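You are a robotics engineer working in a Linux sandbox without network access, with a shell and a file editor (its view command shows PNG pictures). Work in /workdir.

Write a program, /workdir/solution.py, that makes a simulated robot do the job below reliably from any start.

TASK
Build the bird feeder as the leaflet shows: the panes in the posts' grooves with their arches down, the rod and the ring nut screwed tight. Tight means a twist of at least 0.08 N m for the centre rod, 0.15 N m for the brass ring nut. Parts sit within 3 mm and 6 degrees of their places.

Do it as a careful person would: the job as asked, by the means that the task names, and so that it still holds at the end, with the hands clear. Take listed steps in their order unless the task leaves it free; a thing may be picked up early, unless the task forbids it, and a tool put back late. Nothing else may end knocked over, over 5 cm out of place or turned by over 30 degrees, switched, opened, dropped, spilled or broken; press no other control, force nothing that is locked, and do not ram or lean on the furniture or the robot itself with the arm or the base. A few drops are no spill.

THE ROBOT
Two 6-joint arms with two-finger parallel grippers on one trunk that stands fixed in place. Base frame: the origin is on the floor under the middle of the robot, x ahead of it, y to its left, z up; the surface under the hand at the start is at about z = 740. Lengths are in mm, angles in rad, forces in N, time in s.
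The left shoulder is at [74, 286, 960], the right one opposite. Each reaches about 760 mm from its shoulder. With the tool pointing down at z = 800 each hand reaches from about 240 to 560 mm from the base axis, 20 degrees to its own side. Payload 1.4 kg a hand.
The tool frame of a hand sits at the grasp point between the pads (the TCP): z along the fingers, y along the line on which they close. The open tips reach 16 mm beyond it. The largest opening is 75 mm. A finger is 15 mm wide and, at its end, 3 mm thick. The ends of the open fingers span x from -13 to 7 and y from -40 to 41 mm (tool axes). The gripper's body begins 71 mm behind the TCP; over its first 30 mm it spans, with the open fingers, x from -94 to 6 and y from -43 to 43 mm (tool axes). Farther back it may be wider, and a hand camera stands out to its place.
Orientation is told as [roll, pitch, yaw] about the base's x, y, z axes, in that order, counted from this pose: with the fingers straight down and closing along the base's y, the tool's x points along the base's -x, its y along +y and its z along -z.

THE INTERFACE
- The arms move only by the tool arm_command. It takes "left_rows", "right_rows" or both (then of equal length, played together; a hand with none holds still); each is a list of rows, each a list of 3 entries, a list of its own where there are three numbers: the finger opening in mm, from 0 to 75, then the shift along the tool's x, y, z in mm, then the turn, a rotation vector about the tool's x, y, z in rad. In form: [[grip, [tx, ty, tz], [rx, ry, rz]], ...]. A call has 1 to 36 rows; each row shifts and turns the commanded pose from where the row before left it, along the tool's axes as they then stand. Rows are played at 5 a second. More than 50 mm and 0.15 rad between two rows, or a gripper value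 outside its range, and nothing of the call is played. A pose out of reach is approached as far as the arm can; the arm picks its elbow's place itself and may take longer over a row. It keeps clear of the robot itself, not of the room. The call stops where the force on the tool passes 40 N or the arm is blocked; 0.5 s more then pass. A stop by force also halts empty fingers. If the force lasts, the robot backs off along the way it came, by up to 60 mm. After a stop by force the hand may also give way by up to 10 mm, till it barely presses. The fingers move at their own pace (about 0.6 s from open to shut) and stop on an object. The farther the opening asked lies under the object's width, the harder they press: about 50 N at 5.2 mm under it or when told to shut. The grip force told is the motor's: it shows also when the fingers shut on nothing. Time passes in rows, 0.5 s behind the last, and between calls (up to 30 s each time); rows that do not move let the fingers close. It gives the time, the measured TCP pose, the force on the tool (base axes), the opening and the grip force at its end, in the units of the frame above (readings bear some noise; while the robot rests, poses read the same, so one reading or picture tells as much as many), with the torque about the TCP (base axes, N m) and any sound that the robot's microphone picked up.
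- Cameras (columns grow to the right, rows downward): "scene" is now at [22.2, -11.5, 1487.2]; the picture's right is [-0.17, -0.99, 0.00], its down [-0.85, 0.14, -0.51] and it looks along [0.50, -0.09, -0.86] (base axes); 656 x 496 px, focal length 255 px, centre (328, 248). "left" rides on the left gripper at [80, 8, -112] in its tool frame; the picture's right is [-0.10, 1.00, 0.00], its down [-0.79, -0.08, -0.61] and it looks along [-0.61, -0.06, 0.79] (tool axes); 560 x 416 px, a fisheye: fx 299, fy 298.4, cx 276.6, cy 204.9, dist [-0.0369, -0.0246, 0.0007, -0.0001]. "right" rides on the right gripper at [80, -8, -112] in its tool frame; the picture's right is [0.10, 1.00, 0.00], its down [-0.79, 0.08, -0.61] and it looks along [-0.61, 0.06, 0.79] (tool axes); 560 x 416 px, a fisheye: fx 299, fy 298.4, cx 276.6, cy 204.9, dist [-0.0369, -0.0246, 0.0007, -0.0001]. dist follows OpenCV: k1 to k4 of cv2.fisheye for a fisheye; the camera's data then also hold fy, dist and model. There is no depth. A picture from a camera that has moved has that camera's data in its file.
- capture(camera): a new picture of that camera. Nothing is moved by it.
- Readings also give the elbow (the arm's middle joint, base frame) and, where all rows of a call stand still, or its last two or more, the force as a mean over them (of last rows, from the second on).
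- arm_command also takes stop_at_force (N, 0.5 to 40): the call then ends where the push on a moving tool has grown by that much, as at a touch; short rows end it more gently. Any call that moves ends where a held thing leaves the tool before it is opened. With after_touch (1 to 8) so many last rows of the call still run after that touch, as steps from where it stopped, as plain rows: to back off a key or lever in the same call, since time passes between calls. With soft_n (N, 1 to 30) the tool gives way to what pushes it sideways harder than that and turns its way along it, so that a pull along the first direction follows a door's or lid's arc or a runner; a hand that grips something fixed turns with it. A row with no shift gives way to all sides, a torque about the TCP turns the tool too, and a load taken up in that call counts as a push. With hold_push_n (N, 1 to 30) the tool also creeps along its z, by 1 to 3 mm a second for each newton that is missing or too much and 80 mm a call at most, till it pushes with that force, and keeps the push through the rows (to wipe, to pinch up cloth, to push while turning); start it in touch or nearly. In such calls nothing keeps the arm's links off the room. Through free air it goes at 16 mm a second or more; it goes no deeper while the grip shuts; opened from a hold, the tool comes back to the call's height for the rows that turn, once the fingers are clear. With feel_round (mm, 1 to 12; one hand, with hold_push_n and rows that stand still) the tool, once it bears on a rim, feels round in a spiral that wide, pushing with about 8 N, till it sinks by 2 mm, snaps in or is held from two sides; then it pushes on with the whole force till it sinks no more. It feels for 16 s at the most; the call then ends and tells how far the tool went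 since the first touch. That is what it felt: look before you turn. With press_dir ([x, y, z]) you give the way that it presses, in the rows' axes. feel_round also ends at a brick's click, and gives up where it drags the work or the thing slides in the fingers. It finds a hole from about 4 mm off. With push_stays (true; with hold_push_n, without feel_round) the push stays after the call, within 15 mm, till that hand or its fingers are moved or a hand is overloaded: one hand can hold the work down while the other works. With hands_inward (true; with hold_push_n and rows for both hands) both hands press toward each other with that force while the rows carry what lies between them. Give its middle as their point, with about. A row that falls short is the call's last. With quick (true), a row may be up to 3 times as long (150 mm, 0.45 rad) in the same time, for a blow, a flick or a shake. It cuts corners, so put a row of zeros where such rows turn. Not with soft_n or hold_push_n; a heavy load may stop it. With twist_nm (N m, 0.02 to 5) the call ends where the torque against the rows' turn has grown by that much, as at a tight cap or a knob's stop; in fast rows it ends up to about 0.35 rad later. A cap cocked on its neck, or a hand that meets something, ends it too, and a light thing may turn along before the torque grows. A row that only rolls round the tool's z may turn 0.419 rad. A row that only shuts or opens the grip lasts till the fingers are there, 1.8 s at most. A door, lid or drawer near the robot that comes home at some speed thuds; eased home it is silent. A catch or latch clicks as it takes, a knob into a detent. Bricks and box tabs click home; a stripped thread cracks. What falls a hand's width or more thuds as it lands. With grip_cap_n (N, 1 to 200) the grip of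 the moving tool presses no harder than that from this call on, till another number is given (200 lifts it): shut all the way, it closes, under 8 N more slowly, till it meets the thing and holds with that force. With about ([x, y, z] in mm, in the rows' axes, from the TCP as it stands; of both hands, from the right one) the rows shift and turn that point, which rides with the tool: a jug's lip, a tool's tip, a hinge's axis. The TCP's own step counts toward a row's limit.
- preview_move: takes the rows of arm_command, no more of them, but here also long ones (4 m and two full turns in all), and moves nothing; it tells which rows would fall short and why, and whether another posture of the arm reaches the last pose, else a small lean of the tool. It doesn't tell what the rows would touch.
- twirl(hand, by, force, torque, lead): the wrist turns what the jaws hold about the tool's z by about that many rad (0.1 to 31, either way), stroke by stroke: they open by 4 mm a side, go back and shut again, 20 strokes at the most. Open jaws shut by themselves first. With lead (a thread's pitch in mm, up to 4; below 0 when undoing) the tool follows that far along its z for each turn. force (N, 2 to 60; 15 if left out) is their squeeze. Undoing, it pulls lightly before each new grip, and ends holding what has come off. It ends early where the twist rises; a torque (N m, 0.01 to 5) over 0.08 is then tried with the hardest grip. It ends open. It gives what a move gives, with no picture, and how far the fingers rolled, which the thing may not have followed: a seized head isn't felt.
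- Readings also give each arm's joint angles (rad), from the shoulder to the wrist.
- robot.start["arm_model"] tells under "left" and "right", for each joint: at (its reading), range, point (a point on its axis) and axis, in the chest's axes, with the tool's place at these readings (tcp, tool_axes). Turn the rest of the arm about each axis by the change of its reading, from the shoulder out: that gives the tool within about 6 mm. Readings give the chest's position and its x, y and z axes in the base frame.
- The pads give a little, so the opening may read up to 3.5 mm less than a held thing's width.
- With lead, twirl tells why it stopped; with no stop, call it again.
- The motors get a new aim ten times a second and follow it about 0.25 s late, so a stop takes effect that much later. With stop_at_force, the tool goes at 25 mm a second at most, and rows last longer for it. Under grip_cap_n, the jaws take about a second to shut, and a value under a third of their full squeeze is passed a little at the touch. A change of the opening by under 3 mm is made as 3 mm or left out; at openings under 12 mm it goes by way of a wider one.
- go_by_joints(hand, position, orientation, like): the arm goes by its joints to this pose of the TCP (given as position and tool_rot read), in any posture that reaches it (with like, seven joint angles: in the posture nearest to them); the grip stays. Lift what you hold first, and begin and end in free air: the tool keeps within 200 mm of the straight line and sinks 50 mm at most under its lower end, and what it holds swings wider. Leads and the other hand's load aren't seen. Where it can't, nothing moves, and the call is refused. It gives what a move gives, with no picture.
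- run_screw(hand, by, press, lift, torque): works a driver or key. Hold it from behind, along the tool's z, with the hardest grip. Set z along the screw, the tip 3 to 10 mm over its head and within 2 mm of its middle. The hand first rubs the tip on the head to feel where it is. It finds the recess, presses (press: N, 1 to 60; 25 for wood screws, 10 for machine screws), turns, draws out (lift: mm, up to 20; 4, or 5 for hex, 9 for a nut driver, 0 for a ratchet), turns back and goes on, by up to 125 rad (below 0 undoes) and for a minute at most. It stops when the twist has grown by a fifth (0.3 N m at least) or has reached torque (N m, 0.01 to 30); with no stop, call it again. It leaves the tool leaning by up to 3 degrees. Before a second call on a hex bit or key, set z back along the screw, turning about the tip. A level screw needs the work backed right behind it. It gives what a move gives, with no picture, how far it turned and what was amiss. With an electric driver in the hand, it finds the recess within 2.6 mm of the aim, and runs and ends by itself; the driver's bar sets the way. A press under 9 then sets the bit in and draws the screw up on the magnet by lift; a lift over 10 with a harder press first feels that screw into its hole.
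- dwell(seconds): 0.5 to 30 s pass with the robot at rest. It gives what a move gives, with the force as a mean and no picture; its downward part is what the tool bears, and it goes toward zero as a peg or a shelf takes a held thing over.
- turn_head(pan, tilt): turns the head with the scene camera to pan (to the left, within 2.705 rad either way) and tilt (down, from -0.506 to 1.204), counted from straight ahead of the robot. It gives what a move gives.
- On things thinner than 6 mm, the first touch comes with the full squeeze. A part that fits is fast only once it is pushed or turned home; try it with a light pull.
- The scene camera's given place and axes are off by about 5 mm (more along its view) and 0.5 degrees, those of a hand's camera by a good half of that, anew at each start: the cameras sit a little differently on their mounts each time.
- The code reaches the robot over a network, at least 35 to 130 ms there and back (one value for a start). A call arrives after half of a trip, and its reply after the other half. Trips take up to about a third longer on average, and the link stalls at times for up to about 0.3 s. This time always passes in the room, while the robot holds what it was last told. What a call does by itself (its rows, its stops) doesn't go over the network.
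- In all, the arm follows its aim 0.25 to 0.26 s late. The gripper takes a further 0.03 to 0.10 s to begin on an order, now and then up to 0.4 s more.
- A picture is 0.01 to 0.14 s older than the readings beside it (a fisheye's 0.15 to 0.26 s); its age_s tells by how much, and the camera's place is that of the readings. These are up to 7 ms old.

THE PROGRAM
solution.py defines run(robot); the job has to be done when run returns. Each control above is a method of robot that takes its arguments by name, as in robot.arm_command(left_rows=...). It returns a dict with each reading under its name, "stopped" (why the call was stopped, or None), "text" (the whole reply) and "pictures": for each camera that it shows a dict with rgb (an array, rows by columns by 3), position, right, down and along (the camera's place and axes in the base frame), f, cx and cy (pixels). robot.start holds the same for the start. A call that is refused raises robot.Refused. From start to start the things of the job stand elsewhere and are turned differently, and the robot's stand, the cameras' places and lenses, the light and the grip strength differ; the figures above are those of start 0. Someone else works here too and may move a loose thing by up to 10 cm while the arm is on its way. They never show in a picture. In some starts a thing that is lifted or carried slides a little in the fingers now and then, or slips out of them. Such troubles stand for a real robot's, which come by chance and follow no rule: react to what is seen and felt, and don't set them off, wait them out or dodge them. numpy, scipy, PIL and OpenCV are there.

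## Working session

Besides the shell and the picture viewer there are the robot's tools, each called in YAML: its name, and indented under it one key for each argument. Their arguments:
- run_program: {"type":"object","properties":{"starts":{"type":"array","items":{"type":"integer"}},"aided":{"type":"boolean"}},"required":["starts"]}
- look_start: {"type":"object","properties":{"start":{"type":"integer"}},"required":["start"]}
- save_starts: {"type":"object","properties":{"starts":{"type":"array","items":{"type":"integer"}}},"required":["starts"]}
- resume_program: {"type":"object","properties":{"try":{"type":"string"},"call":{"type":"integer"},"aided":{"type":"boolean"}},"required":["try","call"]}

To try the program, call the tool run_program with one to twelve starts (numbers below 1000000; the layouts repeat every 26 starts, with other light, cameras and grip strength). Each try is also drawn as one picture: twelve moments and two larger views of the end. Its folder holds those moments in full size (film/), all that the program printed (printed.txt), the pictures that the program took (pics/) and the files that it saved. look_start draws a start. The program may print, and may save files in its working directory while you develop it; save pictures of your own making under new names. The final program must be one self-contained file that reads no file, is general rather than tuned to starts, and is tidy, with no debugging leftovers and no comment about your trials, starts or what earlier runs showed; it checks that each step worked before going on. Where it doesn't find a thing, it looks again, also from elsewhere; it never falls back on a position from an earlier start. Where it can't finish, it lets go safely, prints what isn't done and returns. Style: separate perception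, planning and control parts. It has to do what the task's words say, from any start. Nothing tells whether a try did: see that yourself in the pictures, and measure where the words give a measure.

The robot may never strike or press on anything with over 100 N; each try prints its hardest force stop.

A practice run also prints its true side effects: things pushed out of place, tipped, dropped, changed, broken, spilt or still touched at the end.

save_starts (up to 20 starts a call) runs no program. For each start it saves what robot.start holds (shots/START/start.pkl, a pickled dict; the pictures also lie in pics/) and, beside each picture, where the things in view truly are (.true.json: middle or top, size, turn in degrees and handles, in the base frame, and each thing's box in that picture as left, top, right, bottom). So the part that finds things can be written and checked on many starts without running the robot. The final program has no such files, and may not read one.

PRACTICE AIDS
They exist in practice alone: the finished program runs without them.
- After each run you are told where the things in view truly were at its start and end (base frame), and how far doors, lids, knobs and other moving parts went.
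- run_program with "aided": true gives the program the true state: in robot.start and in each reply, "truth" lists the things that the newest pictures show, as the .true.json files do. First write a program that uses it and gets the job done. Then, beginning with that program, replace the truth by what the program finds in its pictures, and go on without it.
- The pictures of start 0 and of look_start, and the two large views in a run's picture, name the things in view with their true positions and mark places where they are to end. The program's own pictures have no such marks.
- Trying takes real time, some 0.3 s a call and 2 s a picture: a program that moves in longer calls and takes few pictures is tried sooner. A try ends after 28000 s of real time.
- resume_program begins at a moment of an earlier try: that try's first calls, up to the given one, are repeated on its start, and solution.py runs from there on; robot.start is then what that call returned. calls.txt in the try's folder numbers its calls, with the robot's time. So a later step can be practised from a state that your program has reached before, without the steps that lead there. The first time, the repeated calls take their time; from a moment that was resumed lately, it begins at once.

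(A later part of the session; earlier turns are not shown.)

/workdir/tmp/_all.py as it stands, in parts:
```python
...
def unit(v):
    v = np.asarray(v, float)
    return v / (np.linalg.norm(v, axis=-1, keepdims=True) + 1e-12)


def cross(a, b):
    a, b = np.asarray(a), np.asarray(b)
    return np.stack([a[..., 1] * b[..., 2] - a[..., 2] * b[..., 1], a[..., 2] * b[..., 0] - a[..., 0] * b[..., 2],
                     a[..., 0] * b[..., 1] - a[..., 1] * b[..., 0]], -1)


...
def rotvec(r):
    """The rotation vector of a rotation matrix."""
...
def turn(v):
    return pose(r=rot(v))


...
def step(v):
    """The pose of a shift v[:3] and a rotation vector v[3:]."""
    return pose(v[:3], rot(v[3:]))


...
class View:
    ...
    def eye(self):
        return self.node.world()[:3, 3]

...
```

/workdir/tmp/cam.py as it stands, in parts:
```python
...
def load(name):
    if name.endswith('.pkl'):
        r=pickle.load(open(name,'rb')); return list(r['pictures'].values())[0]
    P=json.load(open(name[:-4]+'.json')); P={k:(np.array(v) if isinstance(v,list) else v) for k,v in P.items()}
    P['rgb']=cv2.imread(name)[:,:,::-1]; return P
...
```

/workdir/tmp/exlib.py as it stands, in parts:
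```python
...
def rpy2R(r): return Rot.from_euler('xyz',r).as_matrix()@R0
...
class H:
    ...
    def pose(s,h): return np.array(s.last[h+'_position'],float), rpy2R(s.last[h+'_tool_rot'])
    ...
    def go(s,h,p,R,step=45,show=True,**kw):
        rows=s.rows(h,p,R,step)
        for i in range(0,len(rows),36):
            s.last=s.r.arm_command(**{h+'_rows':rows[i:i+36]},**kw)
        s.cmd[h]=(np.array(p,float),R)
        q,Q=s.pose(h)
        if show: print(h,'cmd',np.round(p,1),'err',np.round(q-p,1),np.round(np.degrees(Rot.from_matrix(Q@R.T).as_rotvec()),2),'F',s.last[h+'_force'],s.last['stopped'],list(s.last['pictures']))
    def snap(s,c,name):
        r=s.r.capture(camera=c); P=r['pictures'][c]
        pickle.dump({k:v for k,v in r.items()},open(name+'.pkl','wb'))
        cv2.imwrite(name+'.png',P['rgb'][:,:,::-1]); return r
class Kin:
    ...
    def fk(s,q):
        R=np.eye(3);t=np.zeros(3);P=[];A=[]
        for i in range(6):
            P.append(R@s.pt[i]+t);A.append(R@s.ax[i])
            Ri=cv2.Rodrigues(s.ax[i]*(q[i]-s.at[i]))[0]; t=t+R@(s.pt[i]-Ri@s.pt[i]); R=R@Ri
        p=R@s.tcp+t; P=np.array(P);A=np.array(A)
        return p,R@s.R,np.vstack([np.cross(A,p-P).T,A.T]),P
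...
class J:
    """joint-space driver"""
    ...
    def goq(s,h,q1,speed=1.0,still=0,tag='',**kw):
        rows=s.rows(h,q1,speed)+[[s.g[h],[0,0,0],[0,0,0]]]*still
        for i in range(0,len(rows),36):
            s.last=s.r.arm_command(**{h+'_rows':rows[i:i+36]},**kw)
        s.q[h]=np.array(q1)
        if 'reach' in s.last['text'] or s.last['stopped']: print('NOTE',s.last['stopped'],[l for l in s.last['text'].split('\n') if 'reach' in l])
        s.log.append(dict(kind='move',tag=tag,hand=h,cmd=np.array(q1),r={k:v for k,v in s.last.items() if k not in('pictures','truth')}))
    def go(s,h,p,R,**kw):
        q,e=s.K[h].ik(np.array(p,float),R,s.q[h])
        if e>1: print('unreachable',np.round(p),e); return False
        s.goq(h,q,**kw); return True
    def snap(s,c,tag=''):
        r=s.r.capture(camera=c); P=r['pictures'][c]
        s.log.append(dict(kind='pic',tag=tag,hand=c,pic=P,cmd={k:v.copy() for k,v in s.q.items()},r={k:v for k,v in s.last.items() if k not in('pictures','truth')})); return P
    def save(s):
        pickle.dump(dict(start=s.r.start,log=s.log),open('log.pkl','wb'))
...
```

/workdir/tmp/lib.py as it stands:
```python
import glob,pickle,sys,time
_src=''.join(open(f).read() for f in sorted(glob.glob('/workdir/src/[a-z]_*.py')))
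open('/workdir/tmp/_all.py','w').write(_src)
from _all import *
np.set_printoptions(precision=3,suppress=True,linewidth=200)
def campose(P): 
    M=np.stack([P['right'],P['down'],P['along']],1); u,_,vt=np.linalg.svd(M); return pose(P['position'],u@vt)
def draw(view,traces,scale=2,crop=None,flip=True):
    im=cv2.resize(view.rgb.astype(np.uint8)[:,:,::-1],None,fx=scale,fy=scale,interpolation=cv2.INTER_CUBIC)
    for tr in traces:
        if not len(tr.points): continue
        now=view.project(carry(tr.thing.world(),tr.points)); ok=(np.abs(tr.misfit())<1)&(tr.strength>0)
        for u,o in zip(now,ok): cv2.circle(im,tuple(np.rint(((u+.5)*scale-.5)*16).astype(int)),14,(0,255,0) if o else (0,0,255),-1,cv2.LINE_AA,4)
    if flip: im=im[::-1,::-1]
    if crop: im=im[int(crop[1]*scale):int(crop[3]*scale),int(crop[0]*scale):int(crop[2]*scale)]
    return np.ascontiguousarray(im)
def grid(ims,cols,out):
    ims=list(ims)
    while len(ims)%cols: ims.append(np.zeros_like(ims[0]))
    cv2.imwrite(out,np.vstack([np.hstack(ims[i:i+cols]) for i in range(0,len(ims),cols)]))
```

```bash
cd /workdir/tmp; cat > an7.py <<'E'
from lib import *
from exlib import Kin
out=pickle.load(open('cal1.pkl','rb'))
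def design(K,o,model):
    q=o['q'][K.k]; p,R,J,P=K.fk(q); cols=[];sd=[];names=[]
    def add(c,s,n): cols.append(c); sd.append(s); names.append(n)
    def tw(axis,pt): return np.r_[np.cross(axis,p-pt),axis]
    for i in range(6): add(J[:,i],.05,f'o{i}')
    if 'mount' in model:
        for i in range(3): add(np.r_[R[:,i],0,0,0],3,f'mt{i}')
        for i in range(3): add(tw(R[:,i],p+R@[80,0,-112]),.01,f'mr{i}')
    if 'world' in model:
        for i in range(3): add(np.r_[np.eye(3)[i],0,0,0],2,f'wt{i}')
        for i in range(3): add(tw(np.eye(3)[i],o['c']),.01 if i==2 or 'tilt' in model else 1e-5,f'wr{i}')
    masses=[((P[1]+P[2])/2,1.2,1),((P[2]+P[3])/2,1.0,2),(P[4],.4,3),(P[5],.4,4),(p+R@[-40,0,-90],.7,5)]
    tau=np.array([sum(m*9.81*np.cross(c-P[i],[0,0,-1])@J[3:,i]/1000 for c,m,l in masses if l>=i) for i in range(6)])
    if 'sag' in model:
        for i in range(1,5): add(J[:,i]*tau[i],.01,f'g{i}')
    if 'play' in model:
        for i in range(1,5): add(J[:,i]*np.tanh(tau[i]/0.1),.01,f'p{i}')
    if 'gain' in model:
        for i in range(6): add(J[:,i]*(q[i]-[0,.5,1.3,1,1.57,0][i]),.02,f'k{i}')
    if 'sin' in model:
        for i in range(6): add(J[:,i]*np.sin(q[i]),.02,f's{i}'); add(J[:,i]*np.cos(q[i]),.02,f'c{i}')
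    if 'dir' in model:
        for i in range(6): add(J[:,i]*o['dir'][i],.01,f'd{i}')
    if 'len' in model:
        for i in range(4): add(np.r_[unit(P[i+2]-P[i+1]),0,0,0],2,f'l{i}')
    return np.array(cols).T,np.array(sd),names
if __name__=='__main__':
 for model in (['mount','world'],['mount','world','sag'],['mount','world','sag','dir'],['mount','world','sag','gain'],['mount','world','sag','gain','dir'],['mount','world','sag','gain','dir','play','len','tilt','sin']):
  print(model)
  for st,D in out.items():
    for h in ('left','right'):
        K=Kin(D['start'],h); O=[o for o in D['obs'] if o['hand']==h]; A=[];b=[]
        mv=[m for m in D['moves'] if m['hand']==h]
        for o in O:
            i=[k for k,m in enumerate(mv) if np.allclose(m['cmd'],o['cmd'])][0]; o['dir']=np.sign(mv[i]['cmd']-mv[i-1]['cmd'])
            o['c']=np.array(D['start']['truth'][0]['centre'])
            a,sd,names=design(K,o,model); e=np.r_[o['true'][:3,3]-o['read'][:3,3],rotvec(o['true'][:3,:3]@o['read'][:3,:3].T)]
            A.append(a);b.append(e)
        A=np.array(A);b=np.array(b); W=np.array([2,2,2,400,400,400.])
        Aw=(A*W[:,None]).reshape(-1,len(sd)); bw=(b*W).ravel()
        x=np.linalg.solve(Aw.T@Aw+np.diag(sd**-2),Aw.T@bw); r=b-A@x
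        print(st,h[0],'raw',np.sqrt((b[:,:3]**2).mean(0)).round(1),np.degrees(np.sqrt((b[:,3:]**2).mean(0))).round(1),'res',r[:,:3].std(0).round(2),np.degrees(r[:,3:].std(0)).round(2))
        if len(model)==5: print('     ',' '.join(f'{n}={v*(1000 if s<1 else 1):.1f}' for n,v,s in zip(names,x,sd)))
E
python3 an7.py
```

```text
['mount', 'world']
9 l raw [ 5.2  8.9 13.1] [3.5 1.4 1.9] res [0.59 0.71 0.56] [0.11 0.11 0.13]
9 r raw [ 3.1  7.  11.3] [2.2 0.8 0.7] res [0.63 0.59 0.53] [0.09 0.14 0.1 ]
13 l raw [1.5 2.7 6.1] [0.9 1.6 1.8] res [0.67 0.81 0.79] [0.11 0.13 0.13]
13 r raw [ 4.4  6.8 17.6] [1.7 2.3 0.2] res [0.74 0.6  0.74] [0.13 0.13 0.14]
17 l raw [ 3.2  5.9 10.9] [2.9 1.4 1.1] res [0.87 0.76 1.3 ] [0.24 0.14 0.14]
17 r raw [ 1.6  1.2 14.5] [1.4 1.  2.7] res [0.84 0.74 1.27] [0.13 0.1  0.16]
['mount', 'world', 'sag']
9 l raw [ 5.2  8.9 13.1] [3.5 1.4 1.9] res [0.55 0.7  0.52] [0.11 0.09 0.14]
9 r raw [ 3.1  7.  11.3] [2.2 0.8 0.7] res [0.63 0.53 0.56] [0.11 0.1  0.1 ]
13 l raw [1.5 2.7 6.1] [0.9 1.6 1.8] res [0.64 0.79 0.67] [0.1  0.13 0.13]
13 r raw [ 4.4  6.8 17.6] [1.7 2.3 0.2] res [0.73 0.61 0.71] [0.1  0.12 0.14]
17 l raw [ 3.2  5.9 10.9] [2.9 1.4 1.1] res [0.78 0.68 1.2 ] [0.16 0.1  0.15]
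17 r raw [ 1.6  1.2 14.5] [1.4 1.  2.7] res [0.77 0.75 1.22] [0.13 0.1  0.16]
['mount', 'world', 'sag', 'dir']
9 l raw [ 5.2  8.9 13.1] [3.5 1.4 1.9] res [0.36 0.43 0.49] [0.12 0.09 0.09]
9 r raw [ 3.1  7.  11.3] [2.2 0.8 0.7] res [0.53 0.4  0.53] [0.11 0.1  0.05]
13 l raw [1.5 2.7 6.1] [0.9 1.6 1.8] res [0.5  0.49 0.63] [0.11 0.11 0.13]
13 r raw [ 4.4  6.8 17.6] [1.7 2.3 0.2] res [0.66 0.51 0.67] [0.09 0.11 0.11]
17 l raw [ 3.2  5.9 10.9] [2.9 1.4 1.1] res [0.78 0.63 1.16] [0.16 0.09 0.15]
17 r raw [ 1.6  1.2 14.5] [1.4 1.  2.7] res [0.67 0.62 1.2 ] [0.12 0.1  0.15]
['mount', 'world', 'sag', 'gain']
9 l raw [ 5.2  8.9 13.1] [3.5 1.4 1.9] res [0.59 0.67 0.48] [0.11 0.08 0.1 ]
9 r raw [ 3.1  7.  11.3] [2.2 0.8 0.7] res [0.61 0.51 0.56] [0.12 0.1  0.08]
13 l raw [1.5 2.7 6.1] [0.9 1.6 1.8] res [0.62 0.73 0.64] [0.12 0.12 0.11]
13 r raw [ 4.4  6.8 17.6] [1.7 2.3 0.2] res [0.68 0.6  0.66] [0.1  0.12 0.13]
17 l raw [ 3.2  5.9 10.9] [2.9 1.4 1.1] res [0.81 0.68 1.11] [0.14 0.1  0.15]
17 r raw [ 1.6  1.2 14.5] [1.4 1.  2.7] res [0.77 0.75 1.2 ] [0.12 0.1  0.16]
['mount', 'world', 'sag', 'gain', 'dir']
9 l raw [ 5.2  8.9 13.1] [3.5 1.4 1.9] res [0.38 0.44 0.45] [0.11 0.09 0.09]
      o0=-5.9 o1=45.7 o2=-34.4 o3=52.3 o4=17.4 o5=-30.4 mt0=2.9 mt1=-0.2 mt2=2.3 mr0=-0.6 mr1=-2.1 mr2=1.5 wt0=5.8 wt1=-2.6 wt2=-6.2 wr0=0.0 wr1=-0.0 wr2=-15.4 g1=-2.8 g2=3.1 g3=0.9 g4=-1.0 k0=-0.1 k1=23.4 k2=5.7 k3=3.6 k4=-3.0 k5=-0.3 d0=-2.5 d1=0.0 d2=0.4 d3=0.2 d4=-0.5 d5=0.3
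9 r raw [ 3.1  7.  11.3] [2.2 0.8 0.7] res [0.49 0.41 0.53] [0.12 0.1  0.06]
      o0=-5.8 o1=7.6 o2=-24.4 o3=23.8 o4=22.8 o5=3.2 mt0=2.3 mt1=-1.6 mt2=-0.1 mr0=-2.7 mr1=-7.8 mr2=2.4 wt0=3.1 wt1=2.5 wt2=-5.3 wr0=-0.0 wr1=-0.0 wr2=4.0 g1=0.8 g2=3.6 g3=10.0 g4=-0.6 k0=1.9 k1=-2.5 k2=5.0 k3=11.2 k4=-4.7 k5=0.3 d0=-1.5 d1=0.1 d2=0.3 d3=0.0 d4=0.5 d5=-0.4
13 l raw [1.5 2.7 6.1] [0.9 1.6 1.8] res [0.5  0.47 0.62] [0.11 0.12 0.13]
      o0=8.9 o1=29.7 o2=-1.9 o3=-14.6 o4=34.6 o5=19.8 mt0=-1.7 mt1=2.6 mt2=-0.5 mr0=-0.6 mr1=1.3 mr2=-4.3 wt0=-3.8 wt1=1.6 wt2=-5.8 wr0=0.0 wr1=-0.0 wr2=8.7 g1=-2.2 g2=-0.3 g3=-0.5 g4=-2.3 k0=0.1 k1=20.6 k2=1.0 k3=-3.1 k4=-1.3 k5=0.1 d0=-2.2 d1=0.6 d2=0.4 d3=0.2 d4=-0.4 d5=-0.7
13 r raw [ 4.4  6.8 17.6] [1.7 2.3 0.2] res [0.61 0.51 0.64] [0.09 0.1  0.11]
      o0=-17.4 o1=43.8 o2=-13.5 o3=32.6 o4=-5.6 o5=3.4 mt0=-1.2 mt1=0.7 mt2=4.3 mr0=-2.4 mr1=2.6 mr2=-0.8 wt0=3.6 wt1=1.9 wt2=-4.4 wr0=-0.0 wr1=-0.0 wr2=13.1 g1=-2.9 g2=2.5 g3=-3.3 g4=1.2 k0=2.7 k1=22.9 k2=4.6 k3=3.3 k4=-5.8 k5=0.3 d0=-1.3 d1=-0.5 d2=-0.0 d3=0.1 d4=1.1 d5=-1.1
17 l raw [ 3.2  5.9 10.9] [2.9 1.4 1.1] res [0.79 0.65 1.08] [0.13 0.1  0.15]
      o0=6.3 o1=-41.0 o2=41.4 o3=12.9 o4=48.4 o5=17.9 mt0=3.3 mt1=0.1 mt2=1.2 mr0=-6.4 mr1=-1.6 mr2=-0.8 wt0=3.9 wt1=-2.3 wt2=-7.0 wr0=0.0 wr1=-0.0 wr2=-1.5 g1=5.2 g2=-8.1 g3=14.9 g4=-2.7 k0=3.2 k1=-26.5 k2=13.0 k3=15.6 k4=9.0 k5=-0.5 d0=-1.3 d1=-1.1 d2=-1.0 d3=-0.6 d4=-0.5 d5=0.2
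17 r raw [ 1.6  1.2 14.5] [1.4 1.  2.7] res [0.65 0.61 1.17] [0.12 0.1  0.14]
      o0=-7.6 o1=20.9 o2=-52.6 o3=-10.8 o4=1.5 o5=-57.7 mt0=1.4 mt1=0.8 mt2=4.7 mr0=-0.0 mr1=0.1 mr2=-3.4 wt0=-1.9 wt1=-1.6 wt2=-2.4 wr0=-0.0 wr1=-0.0 wr2=-4.7 g1=-0.3 g2=9.4 g3=2.0 g4=-3.6 k0=6.9 k1=8.4 k2=7.7 k3=6.7 k4=-4.0 k5=-1.0 d0=-1.7 d1=0.4 d2=0.3 d3=0.6 d4=-0.0 d5=0.3
['mount', 'world', 'sag', 'gain', 'dir', 'play', 'len', 'tilt', 'sin']
9 l raw [ 5.2  8.9 13.1] [3.5 1.4 1.9] res [0.27 0.38 0.21] [0.09 0.07 0.05]
9 r raw [ 3.1  7.  11.3] [2.2 0.8 0.7] res [0.35 0.35 0.18] [0.1  0.1  0.05]
13 l raw [1.5 2.7 6.1] [0.9 1.6 1.8] res [0.39 0.38 0.33] [0.1  0.1  0.07]
13 r raw [ 4.4  6.8 17.6] [1.7 2.3 0.2] res [0.47 0.39 0.41] [0.07 0.07 0.1 ]
17 l raw [ 3.2  5.9 10.9] [2.9 1.4 1.1] res [0.4  0.35 0.25] [0.08 0.08 0.06]
17 r raw [ 1.6  1.2 14.5] [1.4 1.  2.7] res [0.42 0.35 0.32] [0.1  0.08 0.07]
```

```bash
cd /workdir/tmp; cat > an8.py <<'E'
from an7 import *
for dz in (5,7,9,11):
 for model in (['mount','world'],['mount','world','dir'],['mount','world','sag','dir'],['mount','world','play','dir'],['mount','world','gain','dir'],['mount','world','len','dir'],['mount','world','sin','dir'],['mount','world','tilt','dir'],['mount','world','sag','dir','play'],['mount','world','sag','dir','play','len']):
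  if dz!=9 and len(model)!=3: continue
  res=[];ev=0;xs=[]
  for st,D in out.items():
    for h in ('left','right'):
        K=Kin(D['start'],h); O=[o for o in D['obs'] if o['hand']==h]; A=[];b=[]
        mv=[m for m in D['moves'] if m['hand']==h]
        for o in O:
            i=[k for k,m in enumerate(mv) if np.allclose(m['cmd'],o['cmd'])][0]; o['dir']=np.sign(mv[i]['cmd']-mv[i-1]['cmd'])
            o['c']=np.array(D['start']['truth'][0]['centre'])
            a,sd,names=design(K,o,model); e=np.r_[o['true'][:3,3]-o['read'][:3,3]+[0,0,dz],rotvec(o['true'][:3,:3]@o['read'][:3,:3].T)]
            sd=np.array([0.4 if n[:2]=='wt' else 0.002 if n[0] in 'dp' else 0.003 if n[0]=='g' else s for n,s in zip(names,sd)])
            A.append(a);b.append(e)
        A=np.array(A);b=np.array(b); W=np.array([2.5,2.5,2.5,600,600,600.])
        Aw=(A*W[:,None]).reshape(-1,len(sd)); bw=(b*W).ravel(); H=Aw.T@Aw+np.diag(sd**-2)
        x=np.linalg.solve(H,Aw.T@bw); r=b-A@x; res.append(r); xs.append(x)
        ev+=((r*W)**2).sum()+((x/sd)**2).sum()+np.linalg.slogdet(H*np.outer(sd,sd))[1]
  r=np.vstack(res); print(dz,model[2:],'ev %.0f'%ev,r[:,:3].std(0).round(2),np.degrees(r[:,3:].std(0)).round(2))
  if len(model)==5:
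    for x in xs: print('     ',' '.join(f'{n}={v*(1000 if s<.3 else 1):.1f}' for n,v,s in zip(names,x,sd) if n[0]!='w'))
E
python3 an8.py
```

```text
5 ['dir'] ev 3478 [0.71 0.64 0.98] [0.14 0.12 0.12]
7 ['dir'] ev 3446 [0.67 0.66 0.95] [0.15 0.12 0.13]
9 [] ev 4023 [0.72 0.91 0.98] [0.15 0.13 0.14]
9 ['dir'] ev 3483 [0.64 0.7  0.94] [0.15 0.12 0.13]
9 ['sag', 'dir'] ev 3215 [0.61 0.66 0.87] [0.14 0.11 0.13]
9 ['play', 'dir'] ev 3349 [0.61 0.67 0.93] [0.13 0.12 0.13]
9 ['gain', 'dir'] ev 3139 [0.6  0.66 0.89] [0.13 0.11 0.13]
9 ['len', 'dir'] ev 2857 [0.58 0.63 0.86] [0.14 0.12 0.12]
9 ['sin', 'dir'] ev 3094 [0.56 0.61 0.86] [0.13 0.11 0.12]
9 ['tilt', 'dir'] ev 2392 [0.54 0.53 0.53] [0.13 0.12 0.1 ]
9 ['sag', 'dir', 'play'] ev 3178 [0.6  0.65 0.86] [0.14 0.11 0.13]
      o0=-10.2 o1=30.9 o2=-31.7 o3=58.8 o4=16.4 o5=-33.7 mt0=3.0 mt1=-0.3 mt2=2.6 mr0=-0.4 mr1=-1.9 mr2=1.8 g1=-0.9 g2=0.2 g3=4.2 g4=-3.8 p1=0.0 p2=-0.1 p3=0.3 p4=1.0 d0=-3.1 d1=0.1 d2=0.6 d3=0.1 d4=-0.9 d5=0.1
      o0=-5.3 o1=19.3 o2=-45.9 o3=35.5 o4=22.7 o5=2.5 mt0=2.2 mt1=-1.5 mt2=-1.0 mr0=-2.5 mr1=-7.6 mr2=2.1 g1=-0.2 g2=5.2 g3=3.6 g4=-0.5 p1=0.0 p2=-0.1 p3=1.9 p4=1.1 d0=-1.7 d1=0.5 d2=0.9 d3=0.5 d4=0.4 d5=0.0
      o0=10.9 o1=-10.8 o2=29.4 o3=-13.0 o4=35.4 o5=20.9 mt0=-1.9 mt1=2.6 mt2=-2.4 mr0=-0.1 mr1=1.3 mr2=-4.4 g1=1.2 g2=-5.0 g3=5.5 g4=-1.7 p1=-0.0 p2=0.0 p3=-0.1 p4=0.7 d0=-1.9 d1=0.5 d2=0.2 d3=-0.0 d4=-0.2 d5=-0.5
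      o0=-17.3 o1=19.0 o2=1.6 o3=40.2 o4=-5.2 o5=4.1 mt0=-1.4 mt1=0.8 mt2=2.6 mr0=-2.5 mr1=2.8 mr2=-0.9 g1=0.1 g2=-2.3 g3=1.7 g4=1.0 p1=0.0 p2=0.0 p3=-2.3 p4=1.3 d0=-1.5 d1=-0.4 d2=0.3 d3=0.3 d4=0.9 d5=-0.7
      o0=7.7 o1=5.7 o2=10.9 o3=16.5 o4=49.5 o5=17.0 mt0=3.1 mt1=-0.0 mt2=-0.0 mr0=-5.3 mr1=-1.8 mr2=-0.6 g1=-0.2 g2=-1.7 g3=2.6 g4=-7.9 p1=0.0 p2=0.0 p3=3.1 p4=-1.9 d0=-1.3 d1=-0.6 d2=0.3 d3=0.2 d4=0.2 d5=-0.2
      o0=-0.9 o1=3.4 o2=-30.8 o3=-3.9 o4=2.0 o5=-58.4 mt0=0.9 mt1=0.8 mt2=1.6 mr0=-0.5 mr1=0.3 mr2=-3.5 g1=0.5 g2=5.8 g3=3.2 g4=-1.5 p1=0.0 p2=-0.0 p3=-0.0 p4=1.4 d0=-1.3 d1=0.4 d2=0.6 d3=0.7 d4=-0.0 d5=-0.1
9 ['sag', 'dir', 'play', 'len'] ev 2708 [0.55 0.61 0.82] [0.12 0.1  0.12]
11 ['dir'] ev 3590 [0.63 0.75 0.93] [0.15 0.12 0.13]
```

```bash
cd /workdir/tmp; cat > an9.py <<'E'
from lib import *
from exlib import Kin
from scipy.optimize import least_squares
out=pickle.load(open('cal1.pkl','rb'))
def taus(K,q):
    p,R,J,P=K.fk(q)
    masses=[((P[1]+P[2])/2,1.2,1),((P[2]+P[3])/2,1.0,2),(P[4],.4,3),(P[5],.4,4),(p+R@[-40,0,-90],.7,5)]
    return np.array([sum(m*9.81*np.cross(c-P[i],[0,0,-1])@J[3:,i]/1000 for c,m,l in masses if l>=i) for i in range(6)])
# params: 0-5 off, 6-11 sag, 12-17 dir, 18-23 play, 24-29 gain, 30-35 mount, 36-71 link
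def fk(K,o,x):
    q=o['q'][K.k]-K.at+x[:6]+x[6:12]*o['tau']+x[12:18]*o['dir']+x[18:24]*np.tanh(o['tau']/.1)+x[24:30]*(o['q'][K.k]-[0,.5,1.3,1,1.57,0])
    T=np.eye(4);cols=np.zeros((6,72));fr=[]
    for i in range(6):
        A=T@pose(K.pt[i])@step(x[36+6*i:42+6*i]); fr.append(A); T=A@turn(K.ax[i]*q[i])@pose(-K.pt[i])
    T=T@pose(K.tcp,K.R); c=np.array([80,0,-112.]); M=T@pose(c)@step(x[30:36]); T=M@pose(-c); p=T[:3,3]
    def six(A): return np.vstack([np.c_[A[:3,:3],cross(A[:3,:3].T,p-A[:3,3]).T],np.c_[np.zeros((3,3)),A[:3,:3]]])
    for i,A in enumerate(fr):
        cols[:,36+6*i:42+6*i]=six(A); j=cols[:,39+6*i:42+6*i]@K.ax[i]
        cols[:,i]=j; cols[:,6+i]=j*o['tau'][i]; cols[:,12+i]=j*o['dir'][i]; cols[:,18+i]=j*np.tanh(o['tau'][i]/.1); cols[:,24+i]=j*(o['q'][K.k]-[0,.5,1.3,1,1.57,0])[i]
    cols[:,30:36]=six(M)
    return T,cols
sets=[]
for st,D in out.items():
    for h in ('left','right'):
        K=Kin(D['start'],h); O=[o for o in D['obs'] if o['hand']==h]; mv=[m for m in D['moves'] if m['hand']==h]
        for o in O:
            i=[k for k,m in enumerate(mv) if np.allclose(m['cmd'],o['cmd'])][0]; o['dir']=np.sign(mv[i]['cmd']-mv[i-1]['cmd']); o['tau']=taus(K,o['q'][K.k])
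        sets.append((K,O))
def run(show=False,dz=9,sag=.003,dr=.001,play=.001,gain=.005,lt=1.,lr=.003,bt=2.,br=.01,wp=.35,wr=.0015):
    sd=np.r_[[.035]*6,[sag]*6,[dr]*6,[play]*6,[gain]*6,[2]*3,[.004]*3,[bt]*3,[br]*3,np.tile([lt]*3+[lr]*3,5)]+1e-7
    W=np.array([1/wp]*3+[1/wr]*3); ev=0;res=[]
    for K,O in sets:
        x=np.zeros(72)
        for it in range(4):
            A=[];b=[]
            for o in O:
                T,c=fk(K,o,x); A.append(c); b.append(np.r_[o['true'][:3,3]+[0,0,dz]-T[:3,3],rotvec(o['true'][:3,:3]@T[:3,:3].T)])
            A=np.array(A);b=np.array(b);Aw=(A*W[:,None]).reshape(-1,72); H=Aw.T@Aw+np.diag(sd**-2)
            x+=np.linalg.solve(H,Aw.T@(b*W).ravel()-x/sd**2)
        res.append(b); ev+=((b*W)**2).sum()+((x/sd)**2).sum()+np.linalg.slogdet(H*np.outer(sd,sd))[1]-2*len(O)*np.log(W).sum()
        if show: print('off',x[:6]*1e3,'sag',x[6:12]*1e3,'dir',x[12:18]*1e3,'\n  play',x[18:24]*1e3,'mount',x[30:33],x[33:36]*1e3,'base',x[36:39],x[39:42]*1e3)
    r=np.vstack(res); return round(ev),r[:,:3].std(0).round(2),np.degrees(r[:,3:].std(0)).round(3)
if __name__=='__main__':
  np.set_printoptions(precision=1)
  print(run(True)); np.set_printoptions(precision=3)
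  for k,vs in dict(dz=(3,5,7,11),sag=(0,.001,.01),dr=(0,.002),play=(0,.003),gain=(0,.015),lt=(0,.5,2),lr=(0,.008),bt=(.7,4),br=(.003,.02),wp=(.25,.5),wr=(.001,.002)).items():
    for v in vs: print(k,v,run(**{k:v}))
E
python3 an9.py
```

```text
off [ 15.6  10.3 -20.5  53.6  12.3 -27.3] sag [ 0.  -0.   3.1  0.5  0.6 -0. ] dir [-1.6  0.1  0.4  0.2  0.   0.1] 
  play [ 0.   0.  -0.   0.2  2.4 -0. ] mount [ 3.  -0.3  2.1] [-0.1 -2.4  0.5] base [10.7  3.1 -0.2] [ 2.7 -8.8 -1.3]
off [ 1.2 -3.3 -4.1 33.3 16.9  6.4] sag [0.  0.6 1.  3.3 0.8 0.2] dir [-1.4 -0.2 -0.4 -0.3  0.7 -0.2] 
  play [ 0.  -0.  -0.   0.6  1.1  0.2] mount [ 2.2 -2.1  0.4] [-2.4 -7.2  1.1] base [ 4.6 -0.4 -0.3] [-4.6 -6.9  0.1]
off [  2.6   9.4  -6.8 -10.8  28.1  22.4] sag [ 0.   0.6  0.8 -0.1  0.7  0.1] dir [-1.7  0.  -0.  -0.3 -1.  -0.7] 
  play [ 0.   0.  -0.   0.3  1.4  0.1] mount [-1.8  3.1 -0.1] [ 0.3  0.8 -1.8] base [-3.5 -1.3  0.3] [ -2.3 -13.4  -0.2]
off [  2.9  17.9  11.4  42.6 -15.6   9.7] sag [ 0.  -0.8 -1.8 -3.5  0.9  0.1] dir [-1.6  0.1  0.6  0.4  0.3 -0.3] 
  play [ 0.   0.   0.  -0.5  1.4  0.1] mount [-1.4  0.6  3.7] [-2.9  2.2 -0.2] base [ 8.  -3.  -0.4] [ -2.8 -10.9   0.2]
off [ 9.2  0.6  2.3 18.2 42.2 23.4] sag [ 0.   0.8  1.2  5.2 -0.4 -0.1] dir [-0.8 -0.2 -0.3 -0.6 -0.6 -0.2] 
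  play [ 0.   0.   0.   1.5  1.6 -0.1] mount [3.3 0.7 1.7] [-4.2 -2.1 -0.7] base [ 5.9 -0.2  0. ] [  3.8 -16.6  -0.7]
off [ -0.8   9.1 -16.4  -3.3 -10.8 -49.5] sag [ 0.   1.1  3.   1.   0.3 -0.1] dir [-1.7  0.1  0.6 -0.  -0.1  0.3] 
  play [ 0.   0.  -0.  -0.   1.5 -0.1] mount [0.4 0.4 2.1] [ 0.4  0.8 -0.8] base [ 1.1 -0.6  1.8] [ -6.1 -18.8  -0.1]
(-3734, array([0.4, 0.4, 0.4]), array([0.1, 0.1, 0.1]))
dz 3 (-3708, array([0.42, 0.43, 0.4 ]), array([0.102, 0.101, 0.086]))
dz 5 (-3723, array([0.42, 0.43, 0.4 ]), array([0.102, 0.101, 0.086]))
dz 7 (-3732, array([0.42, 0.43, 0.4 ]), array([0.102, 0.101, 0.086]))
dz 11 (-3729, array([0.42, 0.43, 0.4 ]), array([0.102, 0.102, 0.086]))
sag 0 (-3726, array([0.43, 0.43, 0.42]), array([0.102, 0.104, 0.087]))
sag 0.001 (-3733, array([0.42, 0.43, 0.41]), array([0.102, 0.103, 0.087]))
sag 0.01 (-3709, array([0.42, 0.43, 0.4 ]), array([0.102, 0.1  , 0.086]))
dr 0 (-3519, array([0.53, 0.55, 0.43]), array([0.104, 0.103, 0.098]))
dr 0.002 (-3702, array([0.42, 0.43, 0.4 ]), array([0.102, 0.102, 0.086]))
play 0 (-3698, array([0.43, 0.44, 0.4 ]), array([0.108, 0.105, 0.088]))
play 0.003 (-3754, array([0.42, 0.43, 0.4 ]), array([0.099, 0.1  , 0.084]))
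gain 0 (-3761, array([0.42, 0.43, 0.41]), array([0.103, 0.103, 0.088]))
gain 0.015 (-3683, array([0.42, 0.43, 0.4 ]), array([0.102, 0.101, 0.086]))
lt 0 (-3732, array([0.43, 0.43, 0.42]), array([0.103, 0.102, 0.087]))
lt 0.5 (-3737, array([0.42, 0.43, 0.41]), array([0.102, 0.102, 0.086]))
lt 2 (-3713, array([0.42, 0.43, 0.4 ]), array([0.102, 0.101, 0.086]))
lr 0 (-3724, array([0.45, 0.47, 0.4 ]), array([0.104, 0.101, 0.09 ]))
lr 0.008 (-3690, array([0.41, 0.42, 0.4 ]), array([0.102, 0.102, 0.085]))
bt 0.7 (-3465, array([0.44, 0.47, 0.41]), array([0.105, 0.105, 0.089]))
bt 4 (-3770, array([0.42, 0.42, 0.4 ]), array([0.102, 0.101, 0.086]))
br 0.003 (-3679, array([0.43, 0.44, 0.41]), array([0.102, 0.103, 0.089]))
br 0.02 (-3726, array([0.42, 0.43, 0.4 ]), array([0.102, 0.101, 0.086]))
wp 0.25 (-3407, array([0.4 , 0.41, 0.38]), array([0.106, 0.106, 0.088]))
wp 0.5 (-3829, array([0.44, 0.45, 0.43]), array([0.099, 0.099, 0.085]))
wr 0.001 (-3380, array([0.44, 0.44, 0.42]), array([0.096, 0.096, 0.082]))
wr 0.002 (-3788, array([0.41, 0.42, 0.39]), array([0.107, 0.106, 0.089]))
```

```bash
cd /workdir; cat tmp/exlib.py > solution.py; cat >> solution.py <<'E'
import time
def run(robot):
    j=J(robot); t0=time.time()
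    j.go('left',[280,380,970],rpy2R([0,-0.3,0.3]))
    h='right'
    j.go(h,[280,-100,900],rpy2R([0,-0.3,0.5]),still=3)
    q=j.q[h].copy()
    for k in list(range(1,11))+list(range(9,-11,-1))+list(range(-9,1)):
        j.goq(h,q+0.002*k,tag='small')
    for k in range(4): j.goq(h,q,tag='rest')
    print('small',time.time()-t0)
    for tilt in (0,0.5):
        j.g[h]=0
        j.go(h,[260,-280,850],rpy2R([0,-tilt,0]))
        j.go(h,[260,-280,790],rpy2R([0,-tilt,0]))
        for z in list(range(780,738,-3))+list(range(744,790,6)):
            j.go(h,[260,-280,z],rpy2R([0,-tilt,0]),tag=f'press{tilt}',still=2)
            if j.last['stopped']: break
    print('press',time.time()-t0)
    j.go(h,[260,-330,850],rpy2R([0,0,0]))
    j.go('left',[240,250,900],rpy2R([0,0.2,0]))
    for g in (75,50,25,0):
        for a in ('left','right'):
            j.g[a]=g; j.goq(a,j.q[a],still=5); j.snap(a,f'fing{g}')
    j.g['left']=75; j.g['right']=40
    j.go(h,[260,-200,900],rpy2R([0,0,0]))
    j.go('left',[300,250,960],rpy2R([0,-0.5,0]))
    j.go('left',[330,120,900],rpy2R([0,-0.7,-1.5]))
    for yaw in (0,0.8,1.57,-0.8,-1.57):
        j.go(h,[300,-80,830],rpy2R([0,0,yaw]),still=2); j.snap('left',f'grip{yaw}')
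    j.snap('scene')
    j.go(h,[260,-280,850],rpy2R([0,0,0]))
    j.g[h]=0; j.go(h,[260,-280,800],rpy2R([0,0,0]),still=3)
    r=robot.arm_command(right_rows=[[0,[0,0,10],[0,0,0]]]*6,stop_at_force=5); print(r['text'])
    r=robot.arm_command(right_rows=[[0,[0,0,0],[0,0,0]]]*3); print(r['right_position'],r['right_force'])
    r=robot.arm_command(right_rows=[[0,[0,0,0],[0,0,0]]]*10,hold_push_n=10); print(r['text'])
    r=robot.arm_command(right_rows=[[0,[0,0,0],[0,0,0]]]*3); print(r['right_position'],r['right_force'])
    r=robot.arm_command(right_rows=[[0,[0,0,-30],[0,0,0]]]); print(r['right_position'],r['right_force'])
    print(robot.preview_move(right_rows=[[0,[0,0,-30],[0,0,0]]]))
    print(robot.preview_move(right_rows=[[0,[-900,0,0],[0,0,0]]])['text'])
    j.save()
E
```

```text
(no output)
```

run_program:
  starts: [1]

```text
start 1: the program ran to its end; ended at 142 s after 134 calls; force stops 0; side effects: none; picture: runs/006_start1/film.png
truly, at the start (base frame, mm): feeder base middle [413.0, 183.0, 759.0], turned 0.0 degrees; seed cone middle [665.0, -224.0, 759.0], turned -14.0 degrees; grooved post middle [416.0, -166.0, 806.0], turned 90.0 degrees; feeder pane middle [414.0, -264.0, 793.0], turned -90.0 degrees; green perch middle [305.0, -29.0, 745.0], turned -133.0 degrees; grooved post middle [462.0, -166.0, 806.0], turned 90.0 degrees; feeder pane middle [454.0, -264.0, 793.0], turned -90.0 degrees; green perch middle [671.0, -7.0, 745.0], turned 70.0 degrees; grooved post middle [508.0, -166.0, 806.0], turned 90.0 degrees; feeder pane middle [494.0, -264.0, 793.0], turned -90.0 degrees; green perch middle [657.0, 110.0, 745.0], turned -16.0 degrees; grooved post middle [554.0, -166.0, 806.0], turned 90.0 degrees; feeder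 pane middle [534.0, -264.0, 793.0], turned -90.0 degrees; green perch middle [344.0, -161.0, 745.0], turned 71.0 degrees; top frame middle [354.0, 378.0, 746.0], turned 70.0 degrees; blue water cup middle [676.0, 174.0, 757.0], turned -79.0 degrees
truly, at the end (base frame, mm): feeder base middle [413.0, 183.0, 759.0], turned 0.0 degrees; seed cone middle [665.0, -224.0, 759.0], turned -14.0 degrees; grooved post middle [416.0, -166.0, 806.0], turned 90.0 degrees; feeder pane middle [414.0, -264.0, 793.0], turned -90.0 degrees; green perch middle [305.0, -29.0, 745.0], turned -133.0 degrees; grooved post middle [462.0, -166.0, 806.0], turned 90.0 degrees; feeder pane middle [454.0, -264.0, 793.0], turned -90.0 degrees; green perch middle [671.0, -7.0, 745.0], turned 70.0 degrees; grooved post middle [508.0, -166.0, 806.0], turned 90.0 degrees; feeder pane middle [494.0, -264.0, 793.0], turned -90.0 degrees; green perch middle [657.0, 110.0, 745.0], turned -16.0 degrees; grooved post middle [554.0, -166.0, 806.0], turned 90.0 degrees; feeder pane middle [534.0, -264.0, 793.0], turned -90.0 degrees; green perch middle [344.0, -161.0, 745.0], turned 71.0 degrees; top frame middle [354.0, 378.0, 746.0], turned 70.0 degrees; blue water cup middle [676.0, 174.0, 757.0], turned -79.0 degrees
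ch, approached as far as the arm can: row 1 (row 1: the arm would meet the robot's body; short by 3.0 mm and 0.0 rad)"]
NOTE None ["right hand out of reach, approached as far as the arm can: row 1 (row 1: the arm would meet the robot's body; short by 3.0 mm and 0.0 rad)"]
NOTE None ["right hand out of reach, approached as far as the arm can: row 1 (row 1: the arm would meet the robot's body; short by 3.0 mm and 0.0 rad)"]
press 70.43142557144165
unreachable [300 -80 830] 29.130228953382
time: 135.7
left_position: [329.0, 121.3, 900.1]
left_tool_rot: [-0.002, -0.7, -1.496]
left_force: [-0.1, 0.9, 0.0]
left_moment: [0.0, 0.05, -0.01]
left_finger_gap: 74.9
left_grip_force: 0.0
left_joint angles: [0.38, 0.024, 0.0, 2.19, 0.574, 0.953, -1.002]
left_elbow: [85.0, 289.9, 1224.1]
right_position: [263.5, -278.9, 808.3]
right_tool_rot: [0.0, 0.014, 0.0]
right_force: [1.0, -0.9, 0.9]
right_moment: [0.0, 0.05, -0.04]
right_finger_gap: 0.0
right_grip_force: 42.8
right_joint angles: [0.086, 0.18, 0.0, 2.381, 0.595, 1.571, 0.086]
right_elbow: [127.0, -294.1, 1220.1]
right joints allow a turn about the tool's z of: [2.094, -2.269]
chest position: [0.2, -0.1, 959.9]
chest axes: [[1.0, 0.0, 0.0], [0.0, 1.0, 0.0], [0.0, 0.0, 1.0]]
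head pan, tilt: [0.084, 0.997]
[263.4, -279.1, 808.2] [0.4, -0.1, 0.5]
time: 139.4
left_position: [329.1, 121.3, 900.2]
left_tool_rot: [-0.002, -0.7, -1.496]
left_force: [-0.6, -0.2, 0.1]
left_mean force: [-0.92, 0.31, 0.04]
left_moment: [0.01, 0.02, -0.03]
left_finger_gap: 74.9
left_grip_force: 0.1
left_joint angles: [0.38, 0.024, 0.0, 2.19, 0.574, 0.953, -1.002]
left_elbow: [85.0, 289.9, 1224.1]
right_position: [263.1, -278.7, 766.4]
right_tool_rot: [0.0, 0.014, 0.0]
right_force: [0.5, -0.2, 0.8]
right_mean force: [-0.14, -0.09, 2.12]
right_moment: [0.0, 0.04, 0.04]
right_finger_gap: 0.0
right_grip_force: 42.8
right_joint angles: [0.086, 0.323, 0.0, 2.433, 0.4, 1.571, 0.086]
right_elbow: [163.0, -290.8, 1210.1]
right joints allow a turn about the tool's z of: [2.094, -2.269]
chest position: [0.2, -0.1, 959.9]
chest axes: [[1.0, 0.0, 0.0], [0.0, 1.0, 0.0], [0.0, 0.0, 1.0]]
head pan, tilt: [0.084, 0.997]
[263.1, -278.8, 766.5] [0.6, -0.3, 0.4]
[261.0, -279.5, 794.2] [-0.1, -0.1, -0.8]
{'stopped': None, 'text': 'every row is in reach', 'every row is in reach': '', 'pictures': {}}
right hand would fall short: row 1 (row 1: the arm can't take that pose from this posture; short by 618.0 mm and 0.0 rad; no clear posture reaches the last pose from here)
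```

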